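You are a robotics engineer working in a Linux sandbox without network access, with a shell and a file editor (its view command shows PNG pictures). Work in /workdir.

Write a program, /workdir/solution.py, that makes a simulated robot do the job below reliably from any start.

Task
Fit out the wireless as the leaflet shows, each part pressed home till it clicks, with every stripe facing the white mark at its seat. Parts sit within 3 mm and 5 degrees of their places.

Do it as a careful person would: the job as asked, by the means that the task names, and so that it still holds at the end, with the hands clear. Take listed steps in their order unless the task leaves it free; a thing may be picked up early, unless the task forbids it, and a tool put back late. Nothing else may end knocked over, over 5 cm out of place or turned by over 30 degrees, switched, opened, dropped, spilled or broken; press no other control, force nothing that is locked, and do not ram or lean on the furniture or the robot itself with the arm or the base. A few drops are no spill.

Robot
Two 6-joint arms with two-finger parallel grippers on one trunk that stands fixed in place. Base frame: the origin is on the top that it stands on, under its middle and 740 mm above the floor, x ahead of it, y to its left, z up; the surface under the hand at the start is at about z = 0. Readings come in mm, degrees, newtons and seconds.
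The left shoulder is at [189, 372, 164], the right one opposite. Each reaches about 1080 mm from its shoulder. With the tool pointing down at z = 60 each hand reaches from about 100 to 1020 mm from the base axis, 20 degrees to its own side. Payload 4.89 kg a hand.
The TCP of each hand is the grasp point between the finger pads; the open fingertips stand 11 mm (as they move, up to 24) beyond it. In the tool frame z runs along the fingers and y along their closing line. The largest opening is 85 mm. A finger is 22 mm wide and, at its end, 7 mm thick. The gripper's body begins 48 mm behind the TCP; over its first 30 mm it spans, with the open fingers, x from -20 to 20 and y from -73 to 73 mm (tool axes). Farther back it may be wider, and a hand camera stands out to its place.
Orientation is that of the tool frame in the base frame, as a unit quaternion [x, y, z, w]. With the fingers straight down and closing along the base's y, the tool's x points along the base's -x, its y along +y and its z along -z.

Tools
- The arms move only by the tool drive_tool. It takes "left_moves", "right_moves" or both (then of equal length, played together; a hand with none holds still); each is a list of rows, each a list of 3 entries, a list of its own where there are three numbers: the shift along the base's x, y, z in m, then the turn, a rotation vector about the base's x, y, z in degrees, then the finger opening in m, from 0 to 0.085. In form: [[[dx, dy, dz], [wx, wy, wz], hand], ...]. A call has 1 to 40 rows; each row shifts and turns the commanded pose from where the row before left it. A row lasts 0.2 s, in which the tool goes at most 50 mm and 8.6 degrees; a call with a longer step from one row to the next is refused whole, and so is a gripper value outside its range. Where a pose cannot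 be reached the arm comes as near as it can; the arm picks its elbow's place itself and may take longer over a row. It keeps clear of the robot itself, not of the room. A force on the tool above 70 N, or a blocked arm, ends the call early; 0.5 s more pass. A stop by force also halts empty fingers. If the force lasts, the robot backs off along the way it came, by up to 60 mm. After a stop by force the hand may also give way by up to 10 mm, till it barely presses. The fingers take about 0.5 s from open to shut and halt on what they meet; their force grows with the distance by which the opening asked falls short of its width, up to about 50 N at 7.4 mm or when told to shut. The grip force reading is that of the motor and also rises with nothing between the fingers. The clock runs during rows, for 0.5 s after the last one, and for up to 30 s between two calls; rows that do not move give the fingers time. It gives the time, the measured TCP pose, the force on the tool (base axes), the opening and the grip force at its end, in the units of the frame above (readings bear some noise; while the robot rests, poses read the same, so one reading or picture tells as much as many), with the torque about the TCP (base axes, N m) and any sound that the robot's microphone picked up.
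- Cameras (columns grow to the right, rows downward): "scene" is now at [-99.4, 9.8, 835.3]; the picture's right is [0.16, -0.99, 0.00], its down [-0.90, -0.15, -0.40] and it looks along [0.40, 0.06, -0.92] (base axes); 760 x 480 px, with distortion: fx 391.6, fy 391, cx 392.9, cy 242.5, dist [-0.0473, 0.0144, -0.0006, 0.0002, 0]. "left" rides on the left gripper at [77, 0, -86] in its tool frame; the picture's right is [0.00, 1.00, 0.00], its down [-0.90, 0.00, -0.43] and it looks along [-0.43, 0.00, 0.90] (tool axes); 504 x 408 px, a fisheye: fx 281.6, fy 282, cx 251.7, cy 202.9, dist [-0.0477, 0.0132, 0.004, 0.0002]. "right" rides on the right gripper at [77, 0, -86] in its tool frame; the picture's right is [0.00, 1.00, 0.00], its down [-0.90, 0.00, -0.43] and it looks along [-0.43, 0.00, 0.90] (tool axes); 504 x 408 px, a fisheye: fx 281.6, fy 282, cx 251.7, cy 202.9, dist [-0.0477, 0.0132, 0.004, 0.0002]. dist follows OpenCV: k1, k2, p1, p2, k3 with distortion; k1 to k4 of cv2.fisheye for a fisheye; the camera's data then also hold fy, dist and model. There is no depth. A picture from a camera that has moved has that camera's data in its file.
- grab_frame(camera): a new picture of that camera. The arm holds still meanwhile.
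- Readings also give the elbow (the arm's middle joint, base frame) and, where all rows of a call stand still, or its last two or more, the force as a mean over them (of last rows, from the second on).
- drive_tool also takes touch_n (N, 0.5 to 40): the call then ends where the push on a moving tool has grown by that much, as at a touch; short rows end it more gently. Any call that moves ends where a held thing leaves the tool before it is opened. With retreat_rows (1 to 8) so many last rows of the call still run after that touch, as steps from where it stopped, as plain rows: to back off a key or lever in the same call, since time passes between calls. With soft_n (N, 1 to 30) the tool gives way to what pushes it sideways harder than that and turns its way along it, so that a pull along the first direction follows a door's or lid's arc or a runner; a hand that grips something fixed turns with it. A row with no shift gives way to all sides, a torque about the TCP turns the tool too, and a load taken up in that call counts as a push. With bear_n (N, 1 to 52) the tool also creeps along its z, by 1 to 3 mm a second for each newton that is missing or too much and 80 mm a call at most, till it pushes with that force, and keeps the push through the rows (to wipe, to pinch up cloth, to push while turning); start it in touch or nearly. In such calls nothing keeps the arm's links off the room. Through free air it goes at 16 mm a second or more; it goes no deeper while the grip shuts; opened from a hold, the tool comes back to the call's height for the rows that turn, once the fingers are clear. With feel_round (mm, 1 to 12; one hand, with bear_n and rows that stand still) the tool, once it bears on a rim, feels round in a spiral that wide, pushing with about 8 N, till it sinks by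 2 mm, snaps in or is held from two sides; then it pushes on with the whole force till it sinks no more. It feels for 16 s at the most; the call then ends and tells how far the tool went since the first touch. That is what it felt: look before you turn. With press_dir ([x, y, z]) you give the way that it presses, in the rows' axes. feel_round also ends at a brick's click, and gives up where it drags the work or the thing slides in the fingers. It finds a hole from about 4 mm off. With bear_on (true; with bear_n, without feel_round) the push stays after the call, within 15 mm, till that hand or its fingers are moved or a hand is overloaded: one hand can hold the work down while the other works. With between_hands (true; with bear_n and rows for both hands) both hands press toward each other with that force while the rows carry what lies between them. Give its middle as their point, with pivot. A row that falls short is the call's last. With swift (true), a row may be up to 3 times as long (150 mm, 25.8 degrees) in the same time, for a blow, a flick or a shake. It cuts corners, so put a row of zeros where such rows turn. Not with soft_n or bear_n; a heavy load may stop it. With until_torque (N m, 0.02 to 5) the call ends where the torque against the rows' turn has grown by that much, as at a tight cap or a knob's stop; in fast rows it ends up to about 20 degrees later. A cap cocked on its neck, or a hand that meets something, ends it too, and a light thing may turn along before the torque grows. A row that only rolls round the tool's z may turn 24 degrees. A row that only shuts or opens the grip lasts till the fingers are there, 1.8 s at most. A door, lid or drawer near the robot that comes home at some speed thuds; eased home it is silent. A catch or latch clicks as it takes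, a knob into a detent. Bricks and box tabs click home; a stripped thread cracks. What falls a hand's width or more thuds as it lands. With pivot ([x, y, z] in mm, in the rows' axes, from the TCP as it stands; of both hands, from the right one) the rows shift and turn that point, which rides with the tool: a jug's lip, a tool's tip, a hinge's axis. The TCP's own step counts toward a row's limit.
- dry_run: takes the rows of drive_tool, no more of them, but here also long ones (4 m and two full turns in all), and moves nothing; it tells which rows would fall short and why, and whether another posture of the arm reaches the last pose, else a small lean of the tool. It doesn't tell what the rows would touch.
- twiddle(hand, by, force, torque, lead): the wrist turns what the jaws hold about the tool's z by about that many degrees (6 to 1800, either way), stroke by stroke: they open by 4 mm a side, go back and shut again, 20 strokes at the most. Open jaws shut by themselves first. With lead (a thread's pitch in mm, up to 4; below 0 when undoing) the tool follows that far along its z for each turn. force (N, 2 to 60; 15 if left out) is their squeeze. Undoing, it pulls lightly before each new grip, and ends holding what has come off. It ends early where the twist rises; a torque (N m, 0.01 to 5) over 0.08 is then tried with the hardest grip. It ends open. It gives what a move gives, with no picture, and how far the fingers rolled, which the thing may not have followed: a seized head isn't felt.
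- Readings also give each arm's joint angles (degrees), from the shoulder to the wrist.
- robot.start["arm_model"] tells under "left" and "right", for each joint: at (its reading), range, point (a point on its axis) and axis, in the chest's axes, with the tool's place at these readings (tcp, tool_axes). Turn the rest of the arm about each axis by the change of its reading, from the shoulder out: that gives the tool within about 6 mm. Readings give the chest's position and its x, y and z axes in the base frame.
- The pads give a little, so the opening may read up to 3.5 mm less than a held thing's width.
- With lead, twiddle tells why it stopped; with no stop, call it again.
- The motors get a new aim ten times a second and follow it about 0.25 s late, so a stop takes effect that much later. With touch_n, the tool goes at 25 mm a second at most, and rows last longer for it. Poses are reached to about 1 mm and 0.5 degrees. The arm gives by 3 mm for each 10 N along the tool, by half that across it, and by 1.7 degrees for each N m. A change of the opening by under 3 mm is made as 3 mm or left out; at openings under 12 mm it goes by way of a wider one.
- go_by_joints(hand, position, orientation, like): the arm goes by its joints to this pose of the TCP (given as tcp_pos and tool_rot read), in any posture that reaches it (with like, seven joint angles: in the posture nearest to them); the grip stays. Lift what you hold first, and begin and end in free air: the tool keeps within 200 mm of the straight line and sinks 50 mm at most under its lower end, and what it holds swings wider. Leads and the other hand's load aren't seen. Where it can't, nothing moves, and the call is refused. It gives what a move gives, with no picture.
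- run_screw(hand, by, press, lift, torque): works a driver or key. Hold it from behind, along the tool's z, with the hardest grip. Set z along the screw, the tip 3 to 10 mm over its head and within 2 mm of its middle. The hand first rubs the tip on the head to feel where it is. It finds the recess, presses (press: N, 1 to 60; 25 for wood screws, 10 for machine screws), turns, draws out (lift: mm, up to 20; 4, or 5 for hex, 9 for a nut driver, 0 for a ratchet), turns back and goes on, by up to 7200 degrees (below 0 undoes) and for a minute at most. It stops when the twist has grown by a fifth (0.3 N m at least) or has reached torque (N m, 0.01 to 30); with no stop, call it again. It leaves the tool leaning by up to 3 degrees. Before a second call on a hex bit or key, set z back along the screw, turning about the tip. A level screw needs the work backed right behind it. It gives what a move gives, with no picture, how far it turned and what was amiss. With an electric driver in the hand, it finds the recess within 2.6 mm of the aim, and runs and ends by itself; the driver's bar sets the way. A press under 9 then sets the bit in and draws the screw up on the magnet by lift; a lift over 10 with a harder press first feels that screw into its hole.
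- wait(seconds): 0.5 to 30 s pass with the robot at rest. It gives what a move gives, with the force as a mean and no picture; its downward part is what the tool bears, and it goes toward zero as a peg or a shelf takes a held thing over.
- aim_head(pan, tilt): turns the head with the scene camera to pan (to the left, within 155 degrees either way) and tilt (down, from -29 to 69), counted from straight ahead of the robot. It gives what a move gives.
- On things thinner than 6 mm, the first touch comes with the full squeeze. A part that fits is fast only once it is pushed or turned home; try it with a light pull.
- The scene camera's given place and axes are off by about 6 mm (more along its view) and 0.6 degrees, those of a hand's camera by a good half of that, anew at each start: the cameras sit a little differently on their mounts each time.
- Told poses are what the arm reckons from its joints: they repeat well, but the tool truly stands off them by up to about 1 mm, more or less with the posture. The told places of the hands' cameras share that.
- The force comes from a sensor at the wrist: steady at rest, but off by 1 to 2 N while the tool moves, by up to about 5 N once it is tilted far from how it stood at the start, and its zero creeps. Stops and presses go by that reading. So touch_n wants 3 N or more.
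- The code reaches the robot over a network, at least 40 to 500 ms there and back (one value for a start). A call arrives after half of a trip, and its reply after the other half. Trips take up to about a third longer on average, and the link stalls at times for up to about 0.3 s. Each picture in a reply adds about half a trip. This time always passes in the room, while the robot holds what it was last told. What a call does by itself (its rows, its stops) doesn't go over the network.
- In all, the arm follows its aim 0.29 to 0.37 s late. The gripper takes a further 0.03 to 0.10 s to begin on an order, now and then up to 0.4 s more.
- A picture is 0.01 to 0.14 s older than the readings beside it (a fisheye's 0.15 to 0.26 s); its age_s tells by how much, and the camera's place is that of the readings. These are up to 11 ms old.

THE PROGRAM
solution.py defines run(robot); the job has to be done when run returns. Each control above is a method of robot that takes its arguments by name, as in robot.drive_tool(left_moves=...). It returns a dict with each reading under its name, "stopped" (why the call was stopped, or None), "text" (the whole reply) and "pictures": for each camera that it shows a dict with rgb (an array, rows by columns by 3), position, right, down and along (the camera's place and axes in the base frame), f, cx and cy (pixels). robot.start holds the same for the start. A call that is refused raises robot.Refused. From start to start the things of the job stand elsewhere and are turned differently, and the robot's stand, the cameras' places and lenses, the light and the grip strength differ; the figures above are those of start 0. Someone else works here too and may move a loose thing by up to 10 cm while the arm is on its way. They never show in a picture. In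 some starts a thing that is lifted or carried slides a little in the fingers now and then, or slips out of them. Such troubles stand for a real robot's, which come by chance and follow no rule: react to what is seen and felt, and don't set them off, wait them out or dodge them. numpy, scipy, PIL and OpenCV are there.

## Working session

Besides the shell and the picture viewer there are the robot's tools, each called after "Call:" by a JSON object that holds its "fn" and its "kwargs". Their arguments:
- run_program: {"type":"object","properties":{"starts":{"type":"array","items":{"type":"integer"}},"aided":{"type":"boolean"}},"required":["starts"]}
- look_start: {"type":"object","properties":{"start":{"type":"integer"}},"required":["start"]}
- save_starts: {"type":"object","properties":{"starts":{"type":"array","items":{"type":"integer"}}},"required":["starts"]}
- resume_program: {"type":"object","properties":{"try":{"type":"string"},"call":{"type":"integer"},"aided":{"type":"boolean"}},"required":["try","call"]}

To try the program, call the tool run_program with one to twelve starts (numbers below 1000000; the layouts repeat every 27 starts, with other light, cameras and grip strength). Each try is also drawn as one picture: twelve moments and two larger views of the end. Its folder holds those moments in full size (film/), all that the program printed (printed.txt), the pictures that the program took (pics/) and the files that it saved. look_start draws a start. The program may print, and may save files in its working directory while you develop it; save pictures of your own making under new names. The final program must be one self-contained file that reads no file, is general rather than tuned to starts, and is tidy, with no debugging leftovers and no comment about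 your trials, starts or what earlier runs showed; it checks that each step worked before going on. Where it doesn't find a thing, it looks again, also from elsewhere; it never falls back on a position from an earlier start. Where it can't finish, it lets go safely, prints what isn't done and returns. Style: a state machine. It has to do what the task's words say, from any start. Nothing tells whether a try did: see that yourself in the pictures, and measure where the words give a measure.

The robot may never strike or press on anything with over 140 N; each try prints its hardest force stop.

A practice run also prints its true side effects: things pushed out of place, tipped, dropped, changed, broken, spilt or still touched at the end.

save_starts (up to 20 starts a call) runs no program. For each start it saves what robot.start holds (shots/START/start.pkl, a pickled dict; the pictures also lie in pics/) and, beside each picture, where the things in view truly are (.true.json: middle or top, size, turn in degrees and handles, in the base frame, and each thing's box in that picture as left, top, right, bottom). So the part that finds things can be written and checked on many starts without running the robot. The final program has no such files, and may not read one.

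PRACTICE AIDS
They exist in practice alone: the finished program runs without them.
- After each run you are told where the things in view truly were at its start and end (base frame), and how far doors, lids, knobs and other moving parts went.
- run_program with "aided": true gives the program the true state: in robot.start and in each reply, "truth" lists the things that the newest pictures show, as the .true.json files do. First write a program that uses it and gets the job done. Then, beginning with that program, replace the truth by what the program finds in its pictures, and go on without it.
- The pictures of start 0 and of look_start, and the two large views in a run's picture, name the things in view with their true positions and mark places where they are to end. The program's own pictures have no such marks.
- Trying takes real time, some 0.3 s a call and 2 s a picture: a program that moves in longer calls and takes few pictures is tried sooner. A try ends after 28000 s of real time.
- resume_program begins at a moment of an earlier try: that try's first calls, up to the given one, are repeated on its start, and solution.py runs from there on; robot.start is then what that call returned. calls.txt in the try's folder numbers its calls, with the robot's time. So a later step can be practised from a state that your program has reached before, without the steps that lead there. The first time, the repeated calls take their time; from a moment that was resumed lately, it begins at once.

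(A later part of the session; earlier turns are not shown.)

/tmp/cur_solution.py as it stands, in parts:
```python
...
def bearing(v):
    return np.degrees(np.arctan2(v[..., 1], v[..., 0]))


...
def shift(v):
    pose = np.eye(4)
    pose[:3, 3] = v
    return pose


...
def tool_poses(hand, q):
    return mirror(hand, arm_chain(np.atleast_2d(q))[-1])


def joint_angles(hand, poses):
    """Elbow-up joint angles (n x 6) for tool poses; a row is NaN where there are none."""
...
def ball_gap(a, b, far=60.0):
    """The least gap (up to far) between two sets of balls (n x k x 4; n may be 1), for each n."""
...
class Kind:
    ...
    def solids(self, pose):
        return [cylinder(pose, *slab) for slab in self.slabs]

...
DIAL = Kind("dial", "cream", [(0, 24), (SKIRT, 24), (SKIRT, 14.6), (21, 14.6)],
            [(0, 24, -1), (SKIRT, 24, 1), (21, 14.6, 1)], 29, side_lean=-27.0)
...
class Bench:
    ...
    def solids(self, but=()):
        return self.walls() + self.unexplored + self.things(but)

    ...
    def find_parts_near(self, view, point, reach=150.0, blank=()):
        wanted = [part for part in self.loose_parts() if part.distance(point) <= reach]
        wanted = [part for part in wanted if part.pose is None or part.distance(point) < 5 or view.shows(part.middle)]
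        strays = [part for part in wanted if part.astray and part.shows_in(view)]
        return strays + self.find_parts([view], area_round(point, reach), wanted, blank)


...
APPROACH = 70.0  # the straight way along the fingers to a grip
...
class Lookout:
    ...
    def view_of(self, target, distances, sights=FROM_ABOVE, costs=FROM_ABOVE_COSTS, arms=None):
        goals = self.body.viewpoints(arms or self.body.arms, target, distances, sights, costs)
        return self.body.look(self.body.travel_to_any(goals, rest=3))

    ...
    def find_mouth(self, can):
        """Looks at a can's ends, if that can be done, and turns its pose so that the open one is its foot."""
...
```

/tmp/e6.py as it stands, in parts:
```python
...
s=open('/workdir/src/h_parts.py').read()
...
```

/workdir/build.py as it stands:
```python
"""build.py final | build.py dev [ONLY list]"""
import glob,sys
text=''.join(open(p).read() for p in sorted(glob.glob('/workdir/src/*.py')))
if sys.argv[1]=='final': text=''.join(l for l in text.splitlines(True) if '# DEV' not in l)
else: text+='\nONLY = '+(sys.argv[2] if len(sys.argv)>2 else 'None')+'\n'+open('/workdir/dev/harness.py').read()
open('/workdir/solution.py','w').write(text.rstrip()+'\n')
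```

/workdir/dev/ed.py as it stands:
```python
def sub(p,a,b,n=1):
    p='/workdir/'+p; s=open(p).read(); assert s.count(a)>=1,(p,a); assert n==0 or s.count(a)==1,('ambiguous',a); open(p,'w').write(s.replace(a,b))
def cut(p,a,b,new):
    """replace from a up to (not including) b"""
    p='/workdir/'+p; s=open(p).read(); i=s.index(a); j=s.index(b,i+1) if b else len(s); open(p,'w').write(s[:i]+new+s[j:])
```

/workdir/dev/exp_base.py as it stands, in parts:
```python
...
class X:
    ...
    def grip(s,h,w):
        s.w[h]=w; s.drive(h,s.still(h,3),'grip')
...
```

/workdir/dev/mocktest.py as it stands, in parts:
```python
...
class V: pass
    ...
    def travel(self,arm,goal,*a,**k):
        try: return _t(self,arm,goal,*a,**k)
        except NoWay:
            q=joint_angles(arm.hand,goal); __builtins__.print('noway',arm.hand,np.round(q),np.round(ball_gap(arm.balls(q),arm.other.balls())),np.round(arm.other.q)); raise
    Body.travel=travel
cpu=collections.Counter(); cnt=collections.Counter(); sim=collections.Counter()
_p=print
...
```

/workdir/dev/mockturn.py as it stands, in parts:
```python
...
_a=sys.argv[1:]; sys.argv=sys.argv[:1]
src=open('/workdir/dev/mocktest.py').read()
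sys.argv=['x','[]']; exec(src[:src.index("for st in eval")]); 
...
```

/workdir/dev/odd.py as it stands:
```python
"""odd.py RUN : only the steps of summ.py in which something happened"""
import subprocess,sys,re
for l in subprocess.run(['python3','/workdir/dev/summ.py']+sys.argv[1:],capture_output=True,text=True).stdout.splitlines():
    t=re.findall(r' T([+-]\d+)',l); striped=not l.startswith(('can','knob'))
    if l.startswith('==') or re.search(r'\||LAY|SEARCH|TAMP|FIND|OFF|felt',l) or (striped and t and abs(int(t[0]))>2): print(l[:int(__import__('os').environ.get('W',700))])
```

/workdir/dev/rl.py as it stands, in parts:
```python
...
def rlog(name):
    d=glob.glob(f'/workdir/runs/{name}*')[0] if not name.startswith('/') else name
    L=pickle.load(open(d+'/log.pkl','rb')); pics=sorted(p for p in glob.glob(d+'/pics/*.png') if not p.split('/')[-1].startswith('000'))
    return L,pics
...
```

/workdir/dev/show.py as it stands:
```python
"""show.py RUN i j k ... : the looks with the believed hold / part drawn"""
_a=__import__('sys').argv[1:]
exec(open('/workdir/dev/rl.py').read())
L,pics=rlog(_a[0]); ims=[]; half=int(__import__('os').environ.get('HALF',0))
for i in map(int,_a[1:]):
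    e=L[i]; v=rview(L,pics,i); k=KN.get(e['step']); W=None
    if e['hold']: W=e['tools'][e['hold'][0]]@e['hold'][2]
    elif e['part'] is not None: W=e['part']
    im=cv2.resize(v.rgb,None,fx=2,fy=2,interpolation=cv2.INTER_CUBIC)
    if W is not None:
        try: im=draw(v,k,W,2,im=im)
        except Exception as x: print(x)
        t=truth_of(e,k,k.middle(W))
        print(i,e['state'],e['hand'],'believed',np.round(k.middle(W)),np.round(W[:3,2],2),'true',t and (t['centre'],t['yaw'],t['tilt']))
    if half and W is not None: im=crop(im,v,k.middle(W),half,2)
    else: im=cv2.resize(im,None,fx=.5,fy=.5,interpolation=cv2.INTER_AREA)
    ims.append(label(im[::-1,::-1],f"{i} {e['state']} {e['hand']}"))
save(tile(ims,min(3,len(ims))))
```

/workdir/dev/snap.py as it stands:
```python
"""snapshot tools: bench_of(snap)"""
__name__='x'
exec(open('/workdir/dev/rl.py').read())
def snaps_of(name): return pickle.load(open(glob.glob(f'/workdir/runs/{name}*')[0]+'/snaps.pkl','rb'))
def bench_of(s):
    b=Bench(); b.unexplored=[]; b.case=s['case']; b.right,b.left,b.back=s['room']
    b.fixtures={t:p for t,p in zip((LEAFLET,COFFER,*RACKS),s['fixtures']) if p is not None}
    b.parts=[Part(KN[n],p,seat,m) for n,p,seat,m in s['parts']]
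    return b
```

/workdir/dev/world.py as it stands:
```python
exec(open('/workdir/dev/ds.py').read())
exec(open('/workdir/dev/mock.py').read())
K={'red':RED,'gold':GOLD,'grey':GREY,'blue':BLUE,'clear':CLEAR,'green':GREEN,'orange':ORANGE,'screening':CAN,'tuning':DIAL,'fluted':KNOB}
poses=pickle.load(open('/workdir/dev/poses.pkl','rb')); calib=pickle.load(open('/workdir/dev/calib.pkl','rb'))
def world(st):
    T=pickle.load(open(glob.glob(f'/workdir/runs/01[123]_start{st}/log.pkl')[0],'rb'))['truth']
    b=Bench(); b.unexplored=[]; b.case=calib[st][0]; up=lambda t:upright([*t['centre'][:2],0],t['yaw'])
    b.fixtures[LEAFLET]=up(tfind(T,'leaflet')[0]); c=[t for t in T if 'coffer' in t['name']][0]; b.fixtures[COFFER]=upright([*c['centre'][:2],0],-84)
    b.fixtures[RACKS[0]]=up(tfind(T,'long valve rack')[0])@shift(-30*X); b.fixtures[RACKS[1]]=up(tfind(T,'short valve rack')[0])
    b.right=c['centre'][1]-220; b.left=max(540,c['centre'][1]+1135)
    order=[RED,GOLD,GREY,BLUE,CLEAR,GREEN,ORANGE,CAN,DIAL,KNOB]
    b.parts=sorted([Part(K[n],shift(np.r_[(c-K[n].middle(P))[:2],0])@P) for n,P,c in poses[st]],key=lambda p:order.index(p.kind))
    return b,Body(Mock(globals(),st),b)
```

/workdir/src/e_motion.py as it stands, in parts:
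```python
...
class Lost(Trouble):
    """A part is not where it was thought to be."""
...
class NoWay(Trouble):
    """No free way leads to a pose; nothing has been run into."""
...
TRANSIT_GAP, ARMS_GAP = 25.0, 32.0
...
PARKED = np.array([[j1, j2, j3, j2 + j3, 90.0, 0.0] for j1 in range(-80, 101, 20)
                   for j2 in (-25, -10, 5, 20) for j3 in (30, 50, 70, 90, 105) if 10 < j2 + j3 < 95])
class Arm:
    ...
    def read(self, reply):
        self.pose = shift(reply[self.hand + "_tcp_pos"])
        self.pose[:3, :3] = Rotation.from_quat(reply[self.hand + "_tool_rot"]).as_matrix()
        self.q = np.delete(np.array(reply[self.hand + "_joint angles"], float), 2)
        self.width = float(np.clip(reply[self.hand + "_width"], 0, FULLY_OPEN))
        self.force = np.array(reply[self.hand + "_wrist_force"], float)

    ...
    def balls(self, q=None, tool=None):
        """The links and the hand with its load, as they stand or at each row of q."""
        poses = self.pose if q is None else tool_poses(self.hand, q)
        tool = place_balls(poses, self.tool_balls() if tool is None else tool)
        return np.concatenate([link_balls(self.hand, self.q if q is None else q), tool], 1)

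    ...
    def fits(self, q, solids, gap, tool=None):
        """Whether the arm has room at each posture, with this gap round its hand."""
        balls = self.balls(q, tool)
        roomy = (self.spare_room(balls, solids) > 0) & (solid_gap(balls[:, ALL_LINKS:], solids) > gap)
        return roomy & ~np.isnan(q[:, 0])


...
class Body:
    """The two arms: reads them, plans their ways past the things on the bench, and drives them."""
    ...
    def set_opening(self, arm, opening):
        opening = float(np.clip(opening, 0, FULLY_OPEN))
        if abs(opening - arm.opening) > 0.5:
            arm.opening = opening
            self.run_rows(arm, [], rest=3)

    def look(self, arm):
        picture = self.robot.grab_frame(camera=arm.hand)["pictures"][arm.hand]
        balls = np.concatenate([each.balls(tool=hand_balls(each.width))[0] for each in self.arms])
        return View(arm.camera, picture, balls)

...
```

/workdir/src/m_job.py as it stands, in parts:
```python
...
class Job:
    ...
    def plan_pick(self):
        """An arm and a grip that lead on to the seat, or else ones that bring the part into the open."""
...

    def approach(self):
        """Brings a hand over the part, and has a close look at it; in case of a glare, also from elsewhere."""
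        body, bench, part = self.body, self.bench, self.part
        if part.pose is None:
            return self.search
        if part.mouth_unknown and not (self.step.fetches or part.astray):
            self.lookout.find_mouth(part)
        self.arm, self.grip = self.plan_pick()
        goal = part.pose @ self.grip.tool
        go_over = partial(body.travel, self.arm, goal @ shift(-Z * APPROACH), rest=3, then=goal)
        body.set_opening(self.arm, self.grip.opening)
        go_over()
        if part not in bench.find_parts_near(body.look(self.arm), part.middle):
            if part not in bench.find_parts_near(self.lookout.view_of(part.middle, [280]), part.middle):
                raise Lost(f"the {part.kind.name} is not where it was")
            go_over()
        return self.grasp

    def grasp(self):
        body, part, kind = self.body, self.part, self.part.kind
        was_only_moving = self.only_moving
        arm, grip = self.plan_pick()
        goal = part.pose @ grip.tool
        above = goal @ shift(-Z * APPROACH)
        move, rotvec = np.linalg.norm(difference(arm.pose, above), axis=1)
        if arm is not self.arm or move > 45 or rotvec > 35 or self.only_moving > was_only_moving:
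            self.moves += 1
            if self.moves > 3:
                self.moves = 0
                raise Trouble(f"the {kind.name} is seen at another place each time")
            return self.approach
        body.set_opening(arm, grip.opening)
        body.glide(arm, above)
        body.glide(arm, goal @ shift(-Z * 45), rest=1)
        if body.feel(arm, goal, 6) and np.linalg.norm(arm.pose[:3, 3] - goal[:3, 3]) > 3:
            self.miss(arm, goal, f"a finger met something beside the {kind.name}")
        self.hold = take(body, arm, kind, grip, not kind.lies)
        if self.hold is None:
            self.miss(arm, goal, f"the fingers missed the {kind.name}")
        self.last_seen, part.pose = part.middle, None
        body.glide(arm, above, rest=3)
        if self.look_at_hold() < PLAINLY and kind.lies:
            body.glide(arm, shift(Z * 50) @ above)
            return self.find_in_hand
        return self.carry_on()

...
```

```bash
cd /workdir && cat /tmp/m1.txt | tail -3; grep -n "forget_shunned" src/*.py; DBG=1 timeout 300 python3 dev/mocktest.py "[7,0]" 3 2>&1 | tail -22
```

```text
11 t787 cpu27 [] []
12 t781 cpu24 [] []
{'plan_ahead': (169, 0.0, 0.0), 'next_step': (173, 0.0, 0.0), 'approach': (171, 0.64, 9.1), 'grasp': (164, 0.18, 8.3), 'lay_down': (8, 0.52, 12.3), 'pass_to_top': (128, 0.31, 19.2), 'measure': (121, 0.28, 17.5), 'come_over_seat': (160, 0.52, 7.7), 'lower': (156, 0.0, 2.0), 'press': (156, 0.0, 4.2), 'inspect': (156, 0.3, 5.5), 'recover': (14, 0.0, 1.3), 'find_in_hand': (18, 0.83, 16.8), 'finish': (13, 0.0, 0.3), 'pass_back': (4, 0.55, 16.9)}
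src/e_motion.py:172:    def forget_shunned(self):
src/m_job.py:106:        self.body.forget_shunned()
src/m_job.py:193:            self.body.forget_shunned()
src/m_job.py:317:        body.forget_shunned()
7 t924 cpu21 [] ['knob:lay_down', 'dial:lay_down', 'can:lay_down', 'clear valve:lay_down', 'clear valve:pass_to_top:the clear valve is not plainly seen in the hand']
noway left [[ 74.  34.  83. 117.  90. -84.]] [-71.] [ 67.   6. 117. 127. 128.  92.]
noway left [[  77.   29.   95.  134.   96. -152.]] [-62.] [ 67.   6. 117. 127. 128.  92.]
noway left [[65. 40. 73. 99. 70. 54.]] [-17.] [ 67.   6. 117. 127. 128.  92.]
noway left [[ 63.  34.  84. 112.  67.  73.]] [-11.] [ 67.   6. 117. 127. 128.  92.]
noway left [[  82.   29.  101.  148.  106. -139.]] [-66.] [ 67.   6. 117. 127. 128.  92.]
noway left [[ 63.  30.  94. 126.  66.  95.]] [-29.] [ 67.   6. 117. 127. 128.  92.]
0 t832 cpu26 [] ['can:pass_to_top:the can is not plainly seen in the hand', 'dial:approach:no free way for the left arm x6']
{'plan_ahead': (26, 0.01, 0.0), 'next_step': (30, 0.0, 0.0), 'approach': (34, 0.47, 7.6), 'grasp': (28, 0.15, 8.2), 'lay_down': (4, 0.61, 12.6), 'pass_to_top': (20, 0.22, 18.7), 'measure': (18, 0.26, 17.2), 'come_over_seat': (24, 0.36, 8.8), 'lower': (24, 0.0, 2.0), 'press': (24, 0.0, 4.2), 'inspect': (24, 0.2, 5.5), 'recover': (8, 0.01, 1.2), 'find_in_hand': (2, 0.26, 13.2), 'finish': (2, 0.0, 0.0)}
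```

```bash
cd /workdir && cat > /tmp/dbg.py <<'E'
import sys
sys.argv=['x','[7,0]','3']
src=open('/workdir/dev/mocktest.py').read()
patch_='''
_mw=Body.make_way
def make_way(self,arm,balls):
    q0=arm.q.copy(); _mw(self,arm,balls)
    b=balls[::max(1, len(balls) // 12)][None, :, :].reshape(1, -1, 4)
    g=ball_gap(arm.balls(),b,80.)[0]
    if g<20 and job.step.kind is DIAL:
        P=__builtins__.print
        parked = PARKED.copy(); parked[:, 5] = arm.q[5]; S=self.bench.solids()
        f=arm.fits(parked,S,TRANSIT_GAP); parked=parked[f]; places=arm.balls(parked)
        g1,g2=ball_gap(places, b, 80.0), ball_gap(places, arm.other.balls(), 80.0)
        P('mw',arm.hand,np.round(q0),np.round(arm.q),'other',np.round(arm.other.q),round(g),f.sum(),'best',np.minimum(g1,g2).max(),g1.max(),g2.max(), sorted(set(parked[:,0])), self.bench.right, np.round(tool_poses(arm.other.hand,arm.other.q)[0,:3,3]), job.part.middle)
Body.make_way=make_way
'''
src=src.replace("cpu=collections.Counter()",patch_+"cpu=collections.Counter()")
exec(src)
E
python3 /tmp/dbg.py 2>&1 | cut -c1-400 | head
```

```text
7 t924 cpu21 [] ['knob:lay_down', 'dial:lay_down', 'can:lay_down', 'clear valve:lay_down', 'clear valve:pass_to_top:the clear valve is not plainly seen in the hand']
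mw right [ 67.   6. 117. 127. 128.  92.] [ 67.   6. 117. 127. 128.  92.] other [ 80. -10.  70.  60.  90. -90.] -71 52 best 22.001991271972656 22.001991271972656 80.0 [np.float64(-60.0), np.float64(-40.0), np.float64(-20.0), np.float64(0.0), np.float64(20.0), np.float64(40.0), np.float64(60.0), np.float64(80.0), np.float64(100.0)] -545.0 [ -8.  37. 537.] [ 118.         -276.           10.50391506]
mw right [ 67.   6. 117. 127. 128.  92.] [ 67.   6. 117. 127. 128.  92.] other [ 80. -10.  70.  60.  90. -90.] -69 52 best 4.597465515136719 4.597465515136719 80.0 [np.float64(-60.0), np.float64(-40.0), np.float64(-20.0), np.float64(0.0), np.float64(20.0), np.float64(40.0), np.float64(60.0), np.float64(80.0), np.float64(100.0)] -545.0 [ -8.  37. 537.] [ 118.         -276.           10.50391506]
mw right [ 67.   6. 117. 127. 128.  92.] [ 67.   6. 117. 127. 128.  92.] other [ 80. -10.  70.  60.  90. -90.] -74 52 best 18.17364501953125 18.17364501953125 80.0 [np.float64(-60.0), np.float64(-40.0), np.float64(-20.0), np.float64(0.0), np.float64(20.0), np.float64(40.0), np.float64(60.0), np.float64(80.0), np.float64(100.0)] -545.0 [ -8.  37. 537.] [ 118.         -276.           10.50391506]
mw right [ 67.   6. 117. 127. 128.  92.] [ 67.   6. 117. 127. 128.  92.] other [ 80. -10.  70.  60.  90. -90.] -77 52 best 31.491233825683594 31.491233825683594 80.0 [np.float64(-60.0), np.float64(-40.0), np.float64(-20.0), np.float64(0.0), np.float64(20.0), np.float64(40.0), np.float64(60.0), np.float64(80.0), np.float64(100.0)] -545.0 [ -8.  37. 537.] [ 118.         -276.           10.50391506]
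mw right [ 67.   6. 117. 127. 128.  92.] [ 67.   6. 117. 127. 128.  92.] other [ 80. -10.  70.  60.  90. -90.] -69 52 best -7.6070404052734375 -7.6070404052734375 80.0 [np.float64(-60.0), np.float64(-40.0), np.float64(-20.0), np.float64(0.0), np.float64(20.0), np.float64(40.0), np.float64(60.0), np.float64(80.0), np.float64(100.0)] -545.0 [ -8.  37. 537.] [ 118.         -276.           10.50391506
mw right [ 67.   6. 117. 127. 128.  92.] [ 67.   6. 117. 127. 128.  92.] other [ 80. -10.  70.  60.  90. -90.] -78 52 best 28.218399047851562 28.218399047851562 80.0 [np.float64(-60.0), np.float64(-40.0), np.float64(-20.0), np.float64(0.0), np.float64(20.0), np.float64(40.0), np.float64(60.0), np.float64(80.0), np.float64(100.0)] -545.0 [ -8.  37. 537.] [ 118.         -276.           10.50391506]
0 t832 cpu26 [] ['can:pass_to_top:the can is not plainly seen in the hand', 'dial:approach:no free way for the left arm x6']
{'plan_ahead': (26, 0.01, 0.0), 'next_step': (30, 0.0, 0.0), 'approach': (34, 0.51, 7.6), 'grasp': (28, 0.16, 8.2), 'lay_down': (4, 0.62, 12.6), 'pass_to_top': (20, 0.22, 18.7), 'measure': (18, 0.25, 17.2), 'come_over_seat': (24, 0.35, 8.8), 'lower': (24, 0.0, 2.0), 'press': (24, 0.0, 4.2), 'inspect': (24, 0.2, 5.5), 'recover': (8, 0.01, 1.2), 'find_in_hand': (2, 0.27, 13.2), 'finish': (2, 0.0, 0.
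```

```bash
cd /workdir && cat > /tmp/e1.py <<'E'
exec(open('/workdir/dev/ed.py').read())
cut('src/m_job.py','    def approach(self):','    def grasp(self):','''    def go_over_part(self):
        """Brings a hand over the part, for the best grip to which there is a way."""
        for _ in range(4):
            self.arm, self.grip = self.plan_pick()
            goal = self.part.pose @ self.grip.tool
            self.body.set_opening(self.arm, self.grip.opening)
            with contextlib.suppress(NoWay):
                return self.body.travel(self.arm, goal @ shift(-Z * APPROACH), rest=3, then=goal)
        raise NoWay(f"no free way to the {self.part.kind.name}")

    def approach(self):
        """Has a close look at the part from where its grip begins; in case of a glare, also from elsewhere."""
        bench, part = self.bench, self.part
        if part.pose is None:
            return self.search
        if part.mouth_unknown and not (self.step.fetches or part.astray):
            self.lookout.find_mouth(part)
        self.go_over_part()
        if part not in bench.find_parts_near(self.body.look(self.arm), part.middle):
            if part not in bench.find_parts_near(self.lookout.view_of(part.middle, [280]), part.middle):
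                raise Lost(f"the {part.kind.name} is not where it was")
            self.go_over_part()
        return self.grasp

''')
E
python3 /tmp/e1.py; timeout 300 python3 dev/mocktest.py "[7,0]" 3 2>&1 | cut -c1-250 | head -2; ls dev/force.py; python3 build.py dev
```

```text
7 t924 cpu20 [] ['knob:lay_down', 'dial:lay_down', 'can:lay_down', 'clear valve:lay_down', 'clear valve:pass_to_top:the clear valve is not plainly seen in the hand']
0 t826 cpu25 [] ['can:pass_to_top:the can is not plainly seen in the hand', 'dial:approach:no free way to the dial']ls: cannot access 'dev/force.py': No such file or directory
```

Call:
{"fn": "run_program", "kwargs": {"starts": [67,68,69,70,71,72,81,88], "aided": true}}

```text
start 67: the program ran to its end; ended at 1481 s after 597 calls; force stops 0; side effects: none; picture: runs/027_start67/film.png
truly, at the start (base frame, mm): wireless case middle [336.0, -65.0, 33.0], turned -90.0 degrees; red valve middle [392.0, 320.0, 15.0], turned -157.0 degrees; gold valve middle [165.0, 34.0, 15.0], turned -117.0 degrees; grey valve middle [454.0, 266.0, 18.0], turned 58.0 degrees; clear valve middle [494.0, -495.0, 19.0], turned 154.0 degrees; blue valve middle [248.0, -519.0, 17.0], turned 91.0 degrees; green coil middle [342.0, 199.0, 15.0], turned -76.0 degrees; screening can middle [407.0, 148.0, 22.0], turned 96.0 degrees; orange coil middle [347.0, -546.0, 15.0], turned 163.0 degrees; screening can middle [149.0, -122.0, 22.0], turned 86.0 degrees; fluted knob middle [474.0, 57.0, 9.0], turned 155.0 degrees; fluted knob middle [445.0, -300.0, 9.0], turned 103.0 degrees; tuning dial middle [379.0, -308.0, 11.0], turned -157.0 degrees; wireless leaflet middle [630.0, -48.0, 133.0], turned -91.0 degrees;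 coffer lid middle [645.0, -525.0, 59.0], turned to -0.0 degrees (shut 0.0, open 100.0); spares coffer middle [646.0, -525.0, 28.0], turned -84.0 degrees
truly, at the end (base frame, mm): wireless case middle [336.0, -65.0, 33.0], turned -90.0 degrees; red valve middle [388.0, 55.0, 97.0], turned -89.0 degrees; gold valve middle [388.0, -5.0, 101.0], turned -89.0 degrees; grey valve middle [388.0, -65.0, 104.0], turned -90.0 degrees; clear valve middle [388.0, -125.0, 107.0], turned -90.0 degrees; blue valve middle [388.0, -185.0, 102.0], turned -90.0 degrees; screening can middle [296.0, 55.0, 88.0], turned -60.0 degrees; orange coil middle [296.0, -185.0, 84.0], turned -89.0 degrees; screening can middle [296.0, -185.0, 88.0], turned 67.0 degrees; fluted knob middle [291.0, -5.0, 63.0], turned 118.0 degrees; fluted knob middle [291.0, -125.0, 63.0], turned 75.0 degrees; tuning dial middle [296.0, -65.0, 65.0], turned -90.0 degrees; wireless leaflet middle [630.0, -48.0, 133.0], turned -91.0 degrees; short valve rack middle [266.0, -365.0, 11.0], turned -90.0 degrees; long valve rack middle [266.0, 250.0, 11.0], turned -90.0 degrees
truly, parts that move: coffer lid turns from 0 (shut) to 100 (open) degrees: -0 at the start, -0 to -0 on the way, -0 at the end
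end 1480.1 cpu 61 MB 267

start 68: the program ran to its end; ended at 1671 s after 659 calls; force stops 1, the hardest at 90 N; side effects: none; picture: runs/027_start68/film.png
truly, at the start (base frame, mm): wireless case middle [336.0, 135.0, 33.0], turned -90.0 degrees; red valve middle [186.0, 504.0, 15.0], turned -43.0 degrees; gold valve middle [184.0, 346.0, 15.0], turned -69.0 degrees; grey valve middle [183.0, 282.0, 18.0], turned 169.0 degrees; clear valve middle [315.0, -350.0, 19.0], turned 43.0 degrees; blue valve middle [467.0, -9.0, 17.0], turned 158.0 degrees; green coil middle [272.0, 602.0, 15.0], turned -142.0 degrees; screening can middle [356.0, 496.0, 22.0], turned 168.0 degrees; orange coil middle [359.0, -232.0, 15.0], turned -164.0 degrees; screening can middle [396.0, -132.0, 22.0], turned 128.0 degrees; fluted knob middle [419.0, 583.0, 9.0], turned -63.0 degrees; fluted knob middle [496.0, -213.0, 9.0], turned -6.0 degrees; tuning dial middle [150.0, -273.0, 11.0], turned -7.0 degrees; wireless leaflet middle [625.0, 135.0, 133.0], turned -90.0 degrees; stall preserve middle [491.0, 1026.0, 53.0], turned -91.0 degrees; stall preserve middle [479.0, 1108.0, 53.0], turned -103.0 degrees
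truly, at the end (base frame, mm): wireless case middle [335.0, 135.0, 33.0], turned -90.0 degrees; red valve middle [388.0, 255.0, 97.0], turned -90.0 degrees; gold valve middle [388.0, 195.0, 101.0], turned -90.0 degrees; grey valve middle [387.0, 135.0, 104.0], turned -91.0 degrees; clear valve middle [387.0, 75.0, 107.0], turned -91.0 degrees; blue valve middle [387.0, 15.0, 102.0], turned -90.0 degrees; screening can middle [296.0, 255.0, 88.0], turned -120.0 degrees; screening can middle [295.0, 15.0, 88.0], turned 0.0 degrees; fluted knob middle [291.0, 195.0, 63.0], turned 170.0 degrees; fluted knob middle [290.0, 75.0, 63.0], turned 7.0 degrees; tuning dial middle [295.0, 135.0, 65.0], turned -91.0 degrees; wireless leaflet middle [625.0, 135.0, 133.0], turned -90.0 degrees; short valve rack middle [266.0, -165.0, 11.0], turned -90.0 degrees; long valve rack middle [266.0, 450.0, 11.0], turned -90.0 degrees
truly, parts that move: coffer lid turns from 0 (shut) to 100 (open) degrees: -0 at the start, -0 to -0 on the way, -0 at the end
end 1669.7 cpu 67 MB 275

start 69: the program ran to its end; ended at 1229 s after 601 calls; force stops 0; side effects: none; picture: runs/027_start69/film.png
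truly, at the start (base frame, mm): wireless case middle [336.0, -165.0, 33.0], turned -90.0 degrees; red valve middle [337.0, 258.0, 15.0], turned -169.0 degrees; gold valve middle [342.0, 134.0, 15.0], turned -14.0 degrees; grey valve middle [117.0, 287.0, 18.0], turned -171.0 degrees; clear valve middle [307.0, -620.0, 19.0], turned 45.0 degrees; blue valve middle [167.0, -518.0, 17.0], turned -95.0 degrees; green coil middle [116.0, 197.0, 15.0], turned 167.0 degrees; screening can middle [444.0, 126.0, 22.0], turned 73.0 degrees; orange coil middle [158.0, -220.0, 15.0], turned 120.0 degrees; screening can middle [510.0, -432.0, 22.0], turned -162.0 degrees; fluted knob middle [449.0, 40.0, 9.0], turned -56.0 degrees; fluted knob middle [428.0, -398.0, 9.0], turned -153.0 degrees; tuning dial middle [508.0, -529.0, 11.0], turned -123.0 degrees; wireless leaflet middle [614.0, -160.0, 133.0], turned -95.0 degrees; short valve rack middle [265.0, -463.0, 11.0], turned -97.0 degrees; coffer lid middle [646.0, -625.0, 59.0], turned to -0.0 degrees (shut 0.0, open 100.0)
truly, at the end (base frame, mm): wireless case middle [336.0, -165.0, 33.0], turned -90.0 degrees; red valve middle [388.0, -45.0, 97.0], turned -90.0 degrees; gold valve middle [388.0, -105.0, 101.0], turned -90.0 degrees; grey valve middle [388.0, -165.0, 104.0], turned -91.0 degrees; clear valve middle [388.0, -225.0, 107.0], turned -91.0 degrees; blue valve middle [388.0, -285.0, 102.0], turned -90.0 degrees; screening can middle [296.0, -45.0, 88.0], turned 1.0 degrees; screening can middle [296.0, -285.0, 88.0], turned 120.0 degrees; fluted knob middle [291.0, -105.0, 63.0], turned -19.0 degrees; fluted knob middle [291.0, -225.0, 63.0], turned -73.0 degrees; tuning dial middle [296.0, -165.0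, 65.0], turned -89.0 degrees; wireless leaflet middle [614.0, -160.0, 133.0], turned -95.0 degrees; short valve rack middle [265.0, -463.0, 11.0], turned -97.0 degrees; long valve rack middle [177.0, 138.0, 11.0], turned -84.0 degrees
truly, parts that move: coffer lid turns from 0 (shut) to 100 (open) degrees: -0 at the start, -0 to -0 on the way, -0 at the end
end 1228.8 cpu 77 MB 248

start 70: the program ran to its end; ended at 1382 s after 601 calls; force stops 0; side effects: none; picture: runs/027_start70/film.png
truly, at the start (base frame, mm): wireless case middle [286.0, -115.0, 33.0], turned -90.0 degrees; red valve middle [277.0, 369.0, 15.0], turned 100.0 degrees; gold valve middle [149.0, 60.0, 15.0], turned -75.0 degrees; grey valve middle [11.0, 194.0, 18.0], turned 156.0 degrees; clear valve middle [452.0, -514.0, 19.0], turned 113.0 degrees; blue valve middle [256.0, -585.0, 17.0], turned -104.0 degrees; green coil middle [437.0, -36.0, 15.0], turned 60.0 degrees; screening can middle [50.0, 266.0, 22.0], turned -13.0 degrees; orange coil middle [331.0, -445.0, 15.0], turned 113.0 degrees; screening can middle [405.0, -339.0, 22.0], turned 52.0 degrees; fluted knob middle [393.0, 223.0, 9.0], turned -15.0 degrees; fluted knob middle [348.0, -630.0, 9.0], turned 148.0 degrees; tuning dial middle [58.0, -177.0, 11.0], turned -126.0 degrees; wireless leaflet middle [575.0, -115.0, 133.0], turned -90.0 degrees; coffer lid middle [595.0, -575.0, 59.0], turned to -0.0 degrees (shut 0.0, open 100.0); spares coffer middle [596.0, -575.0, 28.0], turned -84.0 degrees
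truly, at the end (base frame, mm): wireless case middle [286.0, -115.0, 33.0], turned -90.0 degrees; red valve middle [338.0, 5.0, 97.0], turned -91.0 degrees; gold valve middle [338.0, -55.0, 101.0], turned -90.0 degrees; grey valve middle [338.0, -115.0, 104.0], turned -90.0 degrees; clear valve middle [338.0, -175.0, 107.0], turned -90.0 degrees; blue valve middle [338.0, -235.0, 102.0], turned -90.0 degrees; screening can middle [246.0, 5.0, 88.0], turned -1.0 degrees; screening can middle [246.0, -235.0, 88.0], turned 129.0 degrees; fluted knob middle [241.0, -55.0, 63.0], turned -115.0 degrees; fluted knob middle [241.0, -175.0, 63.0], turned -138.0 degrees; tuning dial middle [246.0, -115.0, 65.0], turned -92.0 degrees; wireless leaflet middle [575.0, -115.0, 133.0], turned -90.0 degrees; short valve rack middle [208.0, -450.0, 11.0], turned -96.0 degrees; long valve rack middle [216.0, 200.0, 11.0], turned -90.0 degrees
truly, parts that move: coffer lid turns from 0 (shut) to 100 (open) degrees: -0 at the start, -0 to -0 on the way, -0 at the end
end 1381.4 cpu 61 MB 239

start 71: the program ran to its end; ended at 1177 s after 590 calls; force stops 0; side effects: none; picture: runs/027_start71/film.png
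truly, at the start (base frame, mm): wireless case middle [336.0, -65.0, 33.0], turned -90.0 degrees; red valve middle [130.0, 17.0, 15.0], turned -104.0 degrees; gold valve middle [491.0, 96.0, 15.0], turned 36.0 degrees; grey valve middle [442.0, 281.0, 18.0], turned -84.0 degrees; clear valve middle [467.0, -489.0, 19.0], turned -105.0 degrees; blue valve middle [498.0, -56.0, 17.0], turned 21.0 degrees; green coil middle [141.0, -48.0, 16.0], turned 25.0 degrees; screening can middle [133.0, 156.0, 22.0], turned -118.0 degrees; orange coil middle [505.0, -368.0, 15.0], turned 162.0 degrees; screening can middle [377.0, -295.0, 22.0], turned 31.0 degrees; fluted knob middle [397.0, 181.0, 9.0], turned -97.0 degrees; fluted knob middle [214.0, -486.0, 9.0], turned 10.0 degrees; tuning dial middle [106.0, -246.0, 11.0], turned 155.0 degrees; wireless leaflet middle [625.0, -65.0, 133.0], turned -90.0 degrees; coffer lid middle [645.0, -525.0, 59.0], turned to -0.0 degrees (shut 0.0, open 100.0); spares coffer middle [646.0, -525.0, 28.0], turned -84.0 degrees
truly, at the end (base frame, mm): wireless case middle [336.0, -65.0, 33.0], turned -90.0 degrees; red valve middle [388.0, 55.0, 97.0], turned -90.0 degrees; gold valve middle [388.0, -5.0, 101.0], turned -90.0 degrees; grey valve middle [388.0, -65.0, 104.0], turned -91.0 degrees; clear valve middle [388.0, -125.0, 107.0], turned -90.0 degrees; blue valve middle [388.0, -185.0, 102.0], turned -90.0 degrees; screening can middle [296.0, 55.0, 88.0], turned -61.0 degrees; screening can middle [296.0, -185.0, 88.0], turned -9.0 degrees; fluted knob middle [291.0, -5.0, 63.0], turned -86.0 degrees; fluted knob middle [291.0, -125.0, 63.0], turned -144.0 degrees; tuning dial middle [296.0, -65.0, 65.0], turned -91.0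 degrees; short valve rack middle [266.0, -365.0, 11.0], turned -90.0 degrees; wireless leaflet middle [625.0, -65.0, 133.0], turned -90.0 degrees
truly, parts that move: coffer lid turns from 0 (shut) to 100 (open) degrees: -0 at the start, -0 to -0 on the way, -0 at the end
end 1177.3 cpu 57 MB 248

start 72: the program ran to its end; ended at 1202 s after 588 calls; force stops 0; side effects: none; picture: runs/027_start72/film.png
truly, at the start (base frame, mm): wireless case middle [261.0, -31.0, 33.0], turned 9.0 degrees; red valve middle [444.0, 118.0, 15.0], turned -138.0 degrees; gold valve middle [414.0, 367.0, 15.0], turned 143.0 degrees; grey valve middle [463.0, 226.0, 18.0], turned 28.0 degrees; clear valve middle [338.0, -197.0, 19.0], turned 28.0 degrees; blue valve middle [477.0, -472.0, 17.0], turned -169.0 degrees; green coil middle [114.0, 151.0, 15.0], turned 8.0 degrees; screening can middle [376.0, 229.0, 22.0], turned 179.0 degrees; orange coil middle [136.0, -238.0, 15.0], turned -141.0 degrees; screening can middle [456.0, -243.0, 22.0], turned -111.0 degrees; fluted knob middle [454.0, 291.0, 9.0], turned -35.0 degrees; fluted knob middle [410.0, -368.0, 9.0], turned -28.0 degrees; tuning dial middle [548.0, -304.0, 11.0], turned 46.0 degrees; coffer lid middle [645.0, -475.0, 59.0], turned to -0.0 degrees (shut 0.0, open 100.0); wireless leaflet middle [617.0, 38.0, 133.0], turned -94.0 degrees; spares coffer middle [646.0, -475.0, 28.0], turned -84.0 degrees
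truly, at the end (base frame, mm): wireless case middle [260.0, -32.0, 33.0], turned 10.0 degrees; red valve middle [133.0, -1.0, 97.0], turned 10.0 degrees; gold valve middle [192.0, 9.0, 101.0], turned 10.0 degrees; grey valve middle [251.0, 19.0, 104.0], turned 10.0 degrees; clear valve middle [310.0, 29.0, 107.0], turned 10.0 degrees; blue valve middle [370.0, 40.0, 102.0], turned 10.0 degrees; screening can middle [385.0, -51.0, 88.0], turned -10.0 degrees; screening can middle [149.0, -92.0, 88.0], turned 80.0 degrees; fluted knob middle [327.0, -66.0, 63.0], turned -21.0 degrees; fluted knob middle [209.0, -87.0, 63.0], turned 39.0 degrees; tuning dial middle [267.0, -72.0, 65.0], turned 10.0 degrees; wireless leaflet middle [617.0, 38.0, 133.0], turned -94.0 degrees; short valve rack middle [266.0, -315.0, 11.0], turned -90.0 degrees; long valve rack middle [266.0, 300.0, 11.0], turned -90.0 degrees
truly, parts that move: coffer lid turns from 0 (shut) to 100 (open) degrees: -0 at the start, -0 to -0 on the way, -0 at the end
end 1201.5 cpu 56 MB 244

start 81: the program ran to its end; ended at 1258 s after 596 calls; force stops 0; side effects: none; picture: runs/027_start81/film.png
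truly, at the start (base frame, mm): wireless case middle [336.0, 135.0, 33.0], turned -90.0 degrees; red valve middle [195.0, 508.0, 15.0], turned 22.0 degrees; gold valve middle [320.0, 346.0, 15.0], turned 13.0 degrees; grey valve middle [267.0, 610.0, 21.0], turned 56.0 degrees; clear valve middle [426.0, -360.0, 19.0], turned 66.0 degrees; blue valve middle [149.0, 164.0, 17.0], turned -154.0 degrees; green coil middle [401.0, 453.0, 15.0], turned 109.0 degrees; screening can middle [171.0, 269.0, 22.0], turned 114.0 degrees; orange coil middle [391.0, -251.0, 15.0], turned -88.0 degrees; screening can middle [417.0, -163.0, 22.0], turned 108.0 degrees; fluted knob middle [157.0, 353.0, 9.0], turned -176.0 degrees; fluted knob middle [139.0, -44.0, 9.0], turned 81.0 degrees; tuning dial middle [118.0, -276.0, 11.0], turned 154.0 degrees; wireless leaflet middle [606.0, 204.0, 133.0], turned -97.0 degrees; short valve rack middle [266.0, -165.0, 11.0], turned -90.0 degrees; stall preserve middle [491.0, 1026.0, 53.0], turned -91.0 degrees
truly, at the end (base frame, mm): wireless case middle [336.0, 135.0, 33.0], turned -90.0 degrees; red valve middle [388.0, 255.0, 97.0], turned -89.0 degrees; gold valve middle [388.0, 195.0, 101.0], turned -90.0 degrees; grey valve middle [388.0, 135.0, 104.0], turned -90.0 degrees; clear valve middle [388.0, 75.0, 107.0], turned -89.0 degrees; blue valve middle [388.0, 15.0, 102.0], turned -91.0 degrees; screening can middle [296.0, 255.0, 88.0], turned 40.0 degrees; screening can middle [296.0, 15.0, 88.0], turned -60.0 degrees; fluted knob middle [291.0, 195.0, 63.0], turned 132.0 degrees; fluted knob middle [291.0, 75.0, 63.0], turned 135.0 degrees; tuning dial middle [296.0, 135.0, 65.0], turned -90.0 degrees; wireless leaflet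 middle [606.0, 204.0, 133.0], turned -97.0 degrees; short valve rack middle [266.0, -165.0, 11.0], turned -90.0 degrees
truly, parts that move: coffer lid turns from 0 (shut) to 100 (open) degrees: -0 at the start, -0 to -0 on the way, -0 at the end
end 1258.4 cpu 67 MB 247

start 88: the program ran to its end; ended at 1321 s after 691 calls; force stops 0; side effects: none; picture: runs/027_start88/film.png
truly, at the start (base frame, mm): wireless case middle [273.0, -178.0, 33.0], turned 91.0 degrees; red valve middle [385.0, 130.0, 15.0], turned -50.0 degrees; gold valve middle [208.0, 119.0, 15.0], turned 163.0 degrees; grey valve middle [173.0, 261.0, 18.0], turned -146.0 degrees; clear valve middle [536.0, -577.0, 19.0], turned -161.0 degrees; blue valve middle [482.0, -149.0, 17.0], turned 79.0 degrees; green coil middle [273.0, 311.0, 15.0], turned 49.0 degrees; screening can middle [403.0, 38.0, 22.0], turned 18.0 degrees; orange coil middle [482.0, -304.0, 15.0], turned 115.0 degrees; screening can middle [387.0, -466.0, 22.0], turned -68.0 degrees; fluted knob middle [431.0, 179.0, 9.0], turned 17.0 degrees; fluted knob middle [186.0, -572.0, 9.0], turned 123.0 degrees; tuning dial middle [295.0, -614.0, 11.0], turned 87.0 degrees; wireless leaflet middle [625.0, -165.0, 133.0], turned -90.0 degrees; coffer lid middle [646.0, -625.0, 59.0], turned to -0.0 degrees (shut 0.0, open 100.0); spares coffer middle [646.0, -625.0, 28.0], turned -84.0 degrees
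truly, at the end (base frame, mm): wireless case middle [272.0, -178.0, 33.0], turned 91.0 degrees; red valve middle [221.0, -299.0, 97.0], turned 90.0 degrees; gold valve middle [221.0, -239.0, 101.0], turned 92.0 degrees; grey valve middle [220.0, -179.0, 104.0], turned 92.0 degrees; clear valve middle [219.0, -119.0, 107.0], turned 91.0 degrees; blue valve middle [218.0, -59.0, 102.0], turned 91.0 degrees; screening can middle [310.0, -58.0, 88.0], turned -109.0 degrees; screening can middle [313.0, -298.0, 88.0], turned 110.0 degrees; fluted knob middle [318.0, -238.0, 63.0], turned 6.0 degrees; fluted knob middle [316.0, -118.0, 63.0], turned -47.0 degrees; tuning dial middle [312.0, -178.0, 65.0], turned 91.0 degrees; long valve rack middle [266.0, 150.0, 11.0], turned -90.0 degrees; wireless leaflet middle [625.0, -165.0, 133.0], turned -90.0 degrees; short valve rack middle [266.0, -465.0, 11.0], turned -90.0 degrees
truly, parts that move: coffer lid turns from 0 (shut) to 100 (open) degrees: -0 at the start, -0 to -0 on the way, -0 at the end
end 1320.9 cpu 63 MB 238
```

```bash
cd /workdir; python3 dev/odd.py 027; grep -n -B22 -A22 "STOP.*force" runs/027_start68/trace.txt | cut -c1-260
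```

```text
== 027_start67
blue v #52 s h14.4 h14.4 felt 3.9 [0.7 0.2] K-2.1 F28.5 i0.7 T+0
can    #96 h16.2 h16.2 felt 2.5 [ 0.7 -0.2] F30. i0.0 T+30
can    #107 h16.3 h15.7 felt 1.9 [ 0.2 -1.6] F17.5 i0.0 T+157
dial   #122 r0.49 h10.8 h10.4 felt 1.7 [-0.6 -2. ] sk 2.8 [0.1 0.1 6.3] a2.3 a0.1 F33.3 i0.2 T+0
knob   #129 r0.5 h12.1 h12.1 felt 1.5 [ 0.7 -3.2] F27.5 i0.0 T-152
knob   #134 h10.9 h11.3 felt 0.2 [ 0.5 -2.3] snap i0.0 T+165
== 027_start68
 |#0 STOP stopped in row 21 (left hand): the force on the tool passed its limit at 90 N (the readings are from after the stop| |#0 survey: the left arm was stopped: stopped in row 21 (left hand): the force on the tool passed its limit at 90 N (the rea|
green  #84 v0.54 s-0.04 |#88 measure: the green coil's stripe was not made out| v0.53 s-0.02 v0.53 s-0.04 LAY_DOWN PASS_BACK s h3.3 K-0.6 F20.5 i-0.7 T+0
can    #122 h11.5 h11.5 felt -2.4 [-0.6 2.5] F31.3 i0.0 T-30
knob   #151 h4.4 TAMP F30.4 i0.0 T-100
== 027_start69
grey v #40 |#40 SHORT left hand out of reach, approached as far as the arm can: row 26 (row 26: the arm would meet the robot's body; sho| |#42 SHORT left hand out of reach, approached as far as the arm can: row 1 (row 1: the arm would meet the robot's body; short| |#42 pass_to_top: the hands can't meet| s h13.1 h13.1 felt 1.0 [-2.2 -2.3] K4.7 F28.6 i-0.6 T-1
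clear  #63 r0.51 FIND_IN_HAND |#65 found 0.84 0| s h3.5 K-0.2 F28.2 i-0.3 T-1
== 027_start70
grey v #39 |#40 grasp: the fingers missed the grey valve| |#41 SHORT left hand out of reach, approached as far as the arm can: row 6 (row 6: the arm would meet the robot's body; short| s h2.8 K-0.6 F21.3 i-0.6 T+0
== 027_start71
can    #96 h15.2 h15.2 felt 0.6 [-2.5 -0.5] F19.1 i0.0 T+29
knob   #132 |#133 SHORT left hand out of reach, approached as far as the arm can: row 1 (row 1: the arm would meet the robot's body; short| r0.54 h12.9 h7.7 h7.7 felt 6.5 [-1.2 1.3] F18.4 i0.0 T-54
== 027_start72
gold v #28 s h16.5 h16.5 felt 4.4 [ 0.8 -1.3] K0.5 F25.9 i0.0 T+0
green  #72 s h17.6 h17.6 felt 5.4 [-2.2 0.7] K0.8 F38.9 i-0.2 T+0
knob   #128 |#131 lower: the case is not where it was| h8.5 h0.6 F30.8 i0.0 T-31
== 027_start81
can    #95 h14.2 h14.3 felt 0.2 [ 0.6 -0.6] F21.3 i0.0 T+130
dial   #118 |#119 grasp: the fingers missed the dial| h1.1 sk 3.2 [-0.5 2.1 8.7] a-2.5 a-0.1 F36.7 i0.3 T+0
== 027_start88
knob   #17 LAY_DOWN
dial   #20 LAY_DOWN
can    #22 LAY_DOWN
clear  #24 LAY_DOWN
knob   #140 h9.9 h2.3 TAMP F30.6 i0.0 T-85
knob   #145 |#148 lower: the case is not where it was| h0.2 F29.4 i0.0 T-138
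1-cwd /workdir/runs/027_start68
2-[0s cpu1 #0] start 
3-[4s cpu1 #0] survey 
4:   STOP stopped in row 21 (left hand): the force on the tool passed its limit at 90 N (the readings are from after the stop); the commanded pose is now the measured one 82.4
5-survey: the left arm was stopped: stopped in row 21 (left hand): the force on the tool passed its limit at 90 N (the readings are from after the stop); the commanded pose is now the measured one
6-[82s cpu6 #14] recover 
7-[84s cpu6 #14] survey 
8-[172s cpu16 #29] plan_ahead 
9-[172s cpu16 #29] next_step red valve
10-[172s cpu16 #29] approach 
11-[187s cpu17 #30] grasp 
12-  refit 0.72
13-[199s cpu17 #31] pass_to_top 
14-  refit 0.7
15-[237s cpu18 #33] measure 
16-  sight 0.97
17-  sight 0.95
18-  sight 0.94
19-  sight 0.9
20-stripes [[123.26, 0.04], [96.89, 1.34], [112.97, 0.05]] expected 60.0 seen 60.8 1.04
21-[261s cpu19 #37] come_over_seat 
22-[272s cpu19 #38] lower 
23-touch at 2.4 [0.2 1.1 1.9] 
24-[283s cpu20 #39] align 
25-[285s cpu20 #39] centre_key 
26-   TEXT None ["right joints allow a turn about the tool's z of: [310.0, -30.0]", 'stops so far: 1, the hardest at 90 N']
```

```bash
cd /workdir && cat > /tmp/s68.py <<'E'
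exec(open('/workdir/dev/snap.py').read())
S=snaps_of('027_start68'); s=S[0]
print(s['why']); print(s['case'], s['room'], [None if f is None else (np.round(f[:3,3]),round(bearing(f[:3,0]))) for f in s['fixtures']])
for a in s['arms']: print(np.round(a[0],2),np.round(a[1]))
L,pics=rlog('027_start68')
for i in range(8,16): print(i,L[i]['hand'],{h:(np.round(t[:3,3]),np.round(joint_angles(h,t)[0])) for h,t in L[i]['tools'].items()})
print([(t['name'],t['centre'],t['yaw']) for t in L[13]['truth'] if 'leaf' in t['name'] or 'case' in t['name'] or 'stall' in t['name']])
E
python3 /tmp/s68.py; sed -n 28,45p runs/027_start68/calls.txt | cut -c1-200; python3 dev/show.py 027_start68 9 10 11 12 13 14
```

```text
the left arm was stopped: stopped in row 21 (left hand): the force on the tool passed its limit at 90 N (the readings are from after the stop); the commanded pose is now the measured one
[[ -0.     1.     0.   331.95]
 [ -1.    -0.     0.   122.25]
 [  0.     0.     1.     0.  ]
 [  0.     0.     0.     1.  ]] (np.float64(-542.0), np.float64(1003.5), 680.0) [(array([623., 129.,   0.]), -91), None, None, None]
[[  0.99  -0.12  -0.06 496.9 ]
 [ -0.11  -0.99   0.09 855.1 ]
 [ -0.07  -0.08  -0.99 445.9 ]
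 [  0.     0.     0.     1.  ]] [-55.  17.  57.  76.  96. 118.]
[[ -0.85  -0.53  -0.     7.6 ]
 [ -0.53   0.85   0.    55.4 ]
 [ -0.     0.    -1.   569.9 ]
 [  0.     0.     0.     1.  ]] [80.  5. 50. 55. 90. 48.]
8 left {'left': (array([436., 572., 370.]), array([-41., -15.,  99.,  85.,  90.,  31.])), 'right': (array([ 411., -295.,  370.]), array([ -1., -20., 103.,  83.,  90.,  72.]))}
9 right {'left': (array([436., 572., 370.]), array([-41., -15.,  99.,  85.,  90.,  30.])), 'right': (array([ 141., -295.,  370.]), array([ -8., -58., 114.,  56.,  90., 155.]))}
10 right {'left': (array([436., 572., 370.]), array([-41., -15.,  99.,  85.,  90.,  30.])), 'right': (array([140.,  65., 370.]), array([65., -2., 89., 86., 90., 48.]))}
11 left {'left': (array([378.,  88., 210.]), array([ 30.,   2., 106.,  97.,  91.,  -6.])), 'right': (array([140.,  65., 370.]), array([65., -2., 89., 86., 90., 48.]))}
12 left {'left': (array([280.,  99., 210.]), array([  42.,  -15.,  125.,  115.,  101., -114.])), 'right': (array([  8.,  55., 570.]), array([80.,  5., 50., 55., 90., 48.]))}
13 left {'left': (array([314., 176., 210.]), array([ 14., -28., 133., 112.,  81., 122.])), 'right': (array([  8.,  55., 570.]), array([80.,  5., 50., 55., 90., 48.]))}
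14 left {'left': (array([499., 851., 446.]), array([-55.,  17.,  56.,  75.,  94., 119.])), 'right': (array([  8.,  54., 570.]), array([80.,  5., 50., 55., 90., 48.]))}
15 right {'left': (array([499., 851., 446.]), array([-55.,  17.,  56.,  75.,  94., 119.])), 'right': (array([  8.,  54., 570.]), array([80.,  5., 50., 55., 90., 48.]))}
[('wireless case', [336.0, 135.0, 33.0], -90.0), ('wireless leaflet', [625.0, 135.0, 133.0], -90.0)]
28 73.5 s drive_tool
29 74.0 s grab_frame
30 82.4 s drive_tool
31 84.0 s drive_tool
32 84.6 s grab_frame
33 85.3 s grab_frame
34 89.5 s drive_tool
35 90.1 s grab_frame
36 94.0 s drive_tool
37 94.6 s grab_frame
38 100.0 s drive_tool
39 100.5 s grab_frame
40 103.1 s drive_tool
41 103.7 s grab_frame
42 106.2 s drive_tool
43 106.7 s grab_frame
44 112.7 s drive_tool
45 113.3 s grab_frame
```

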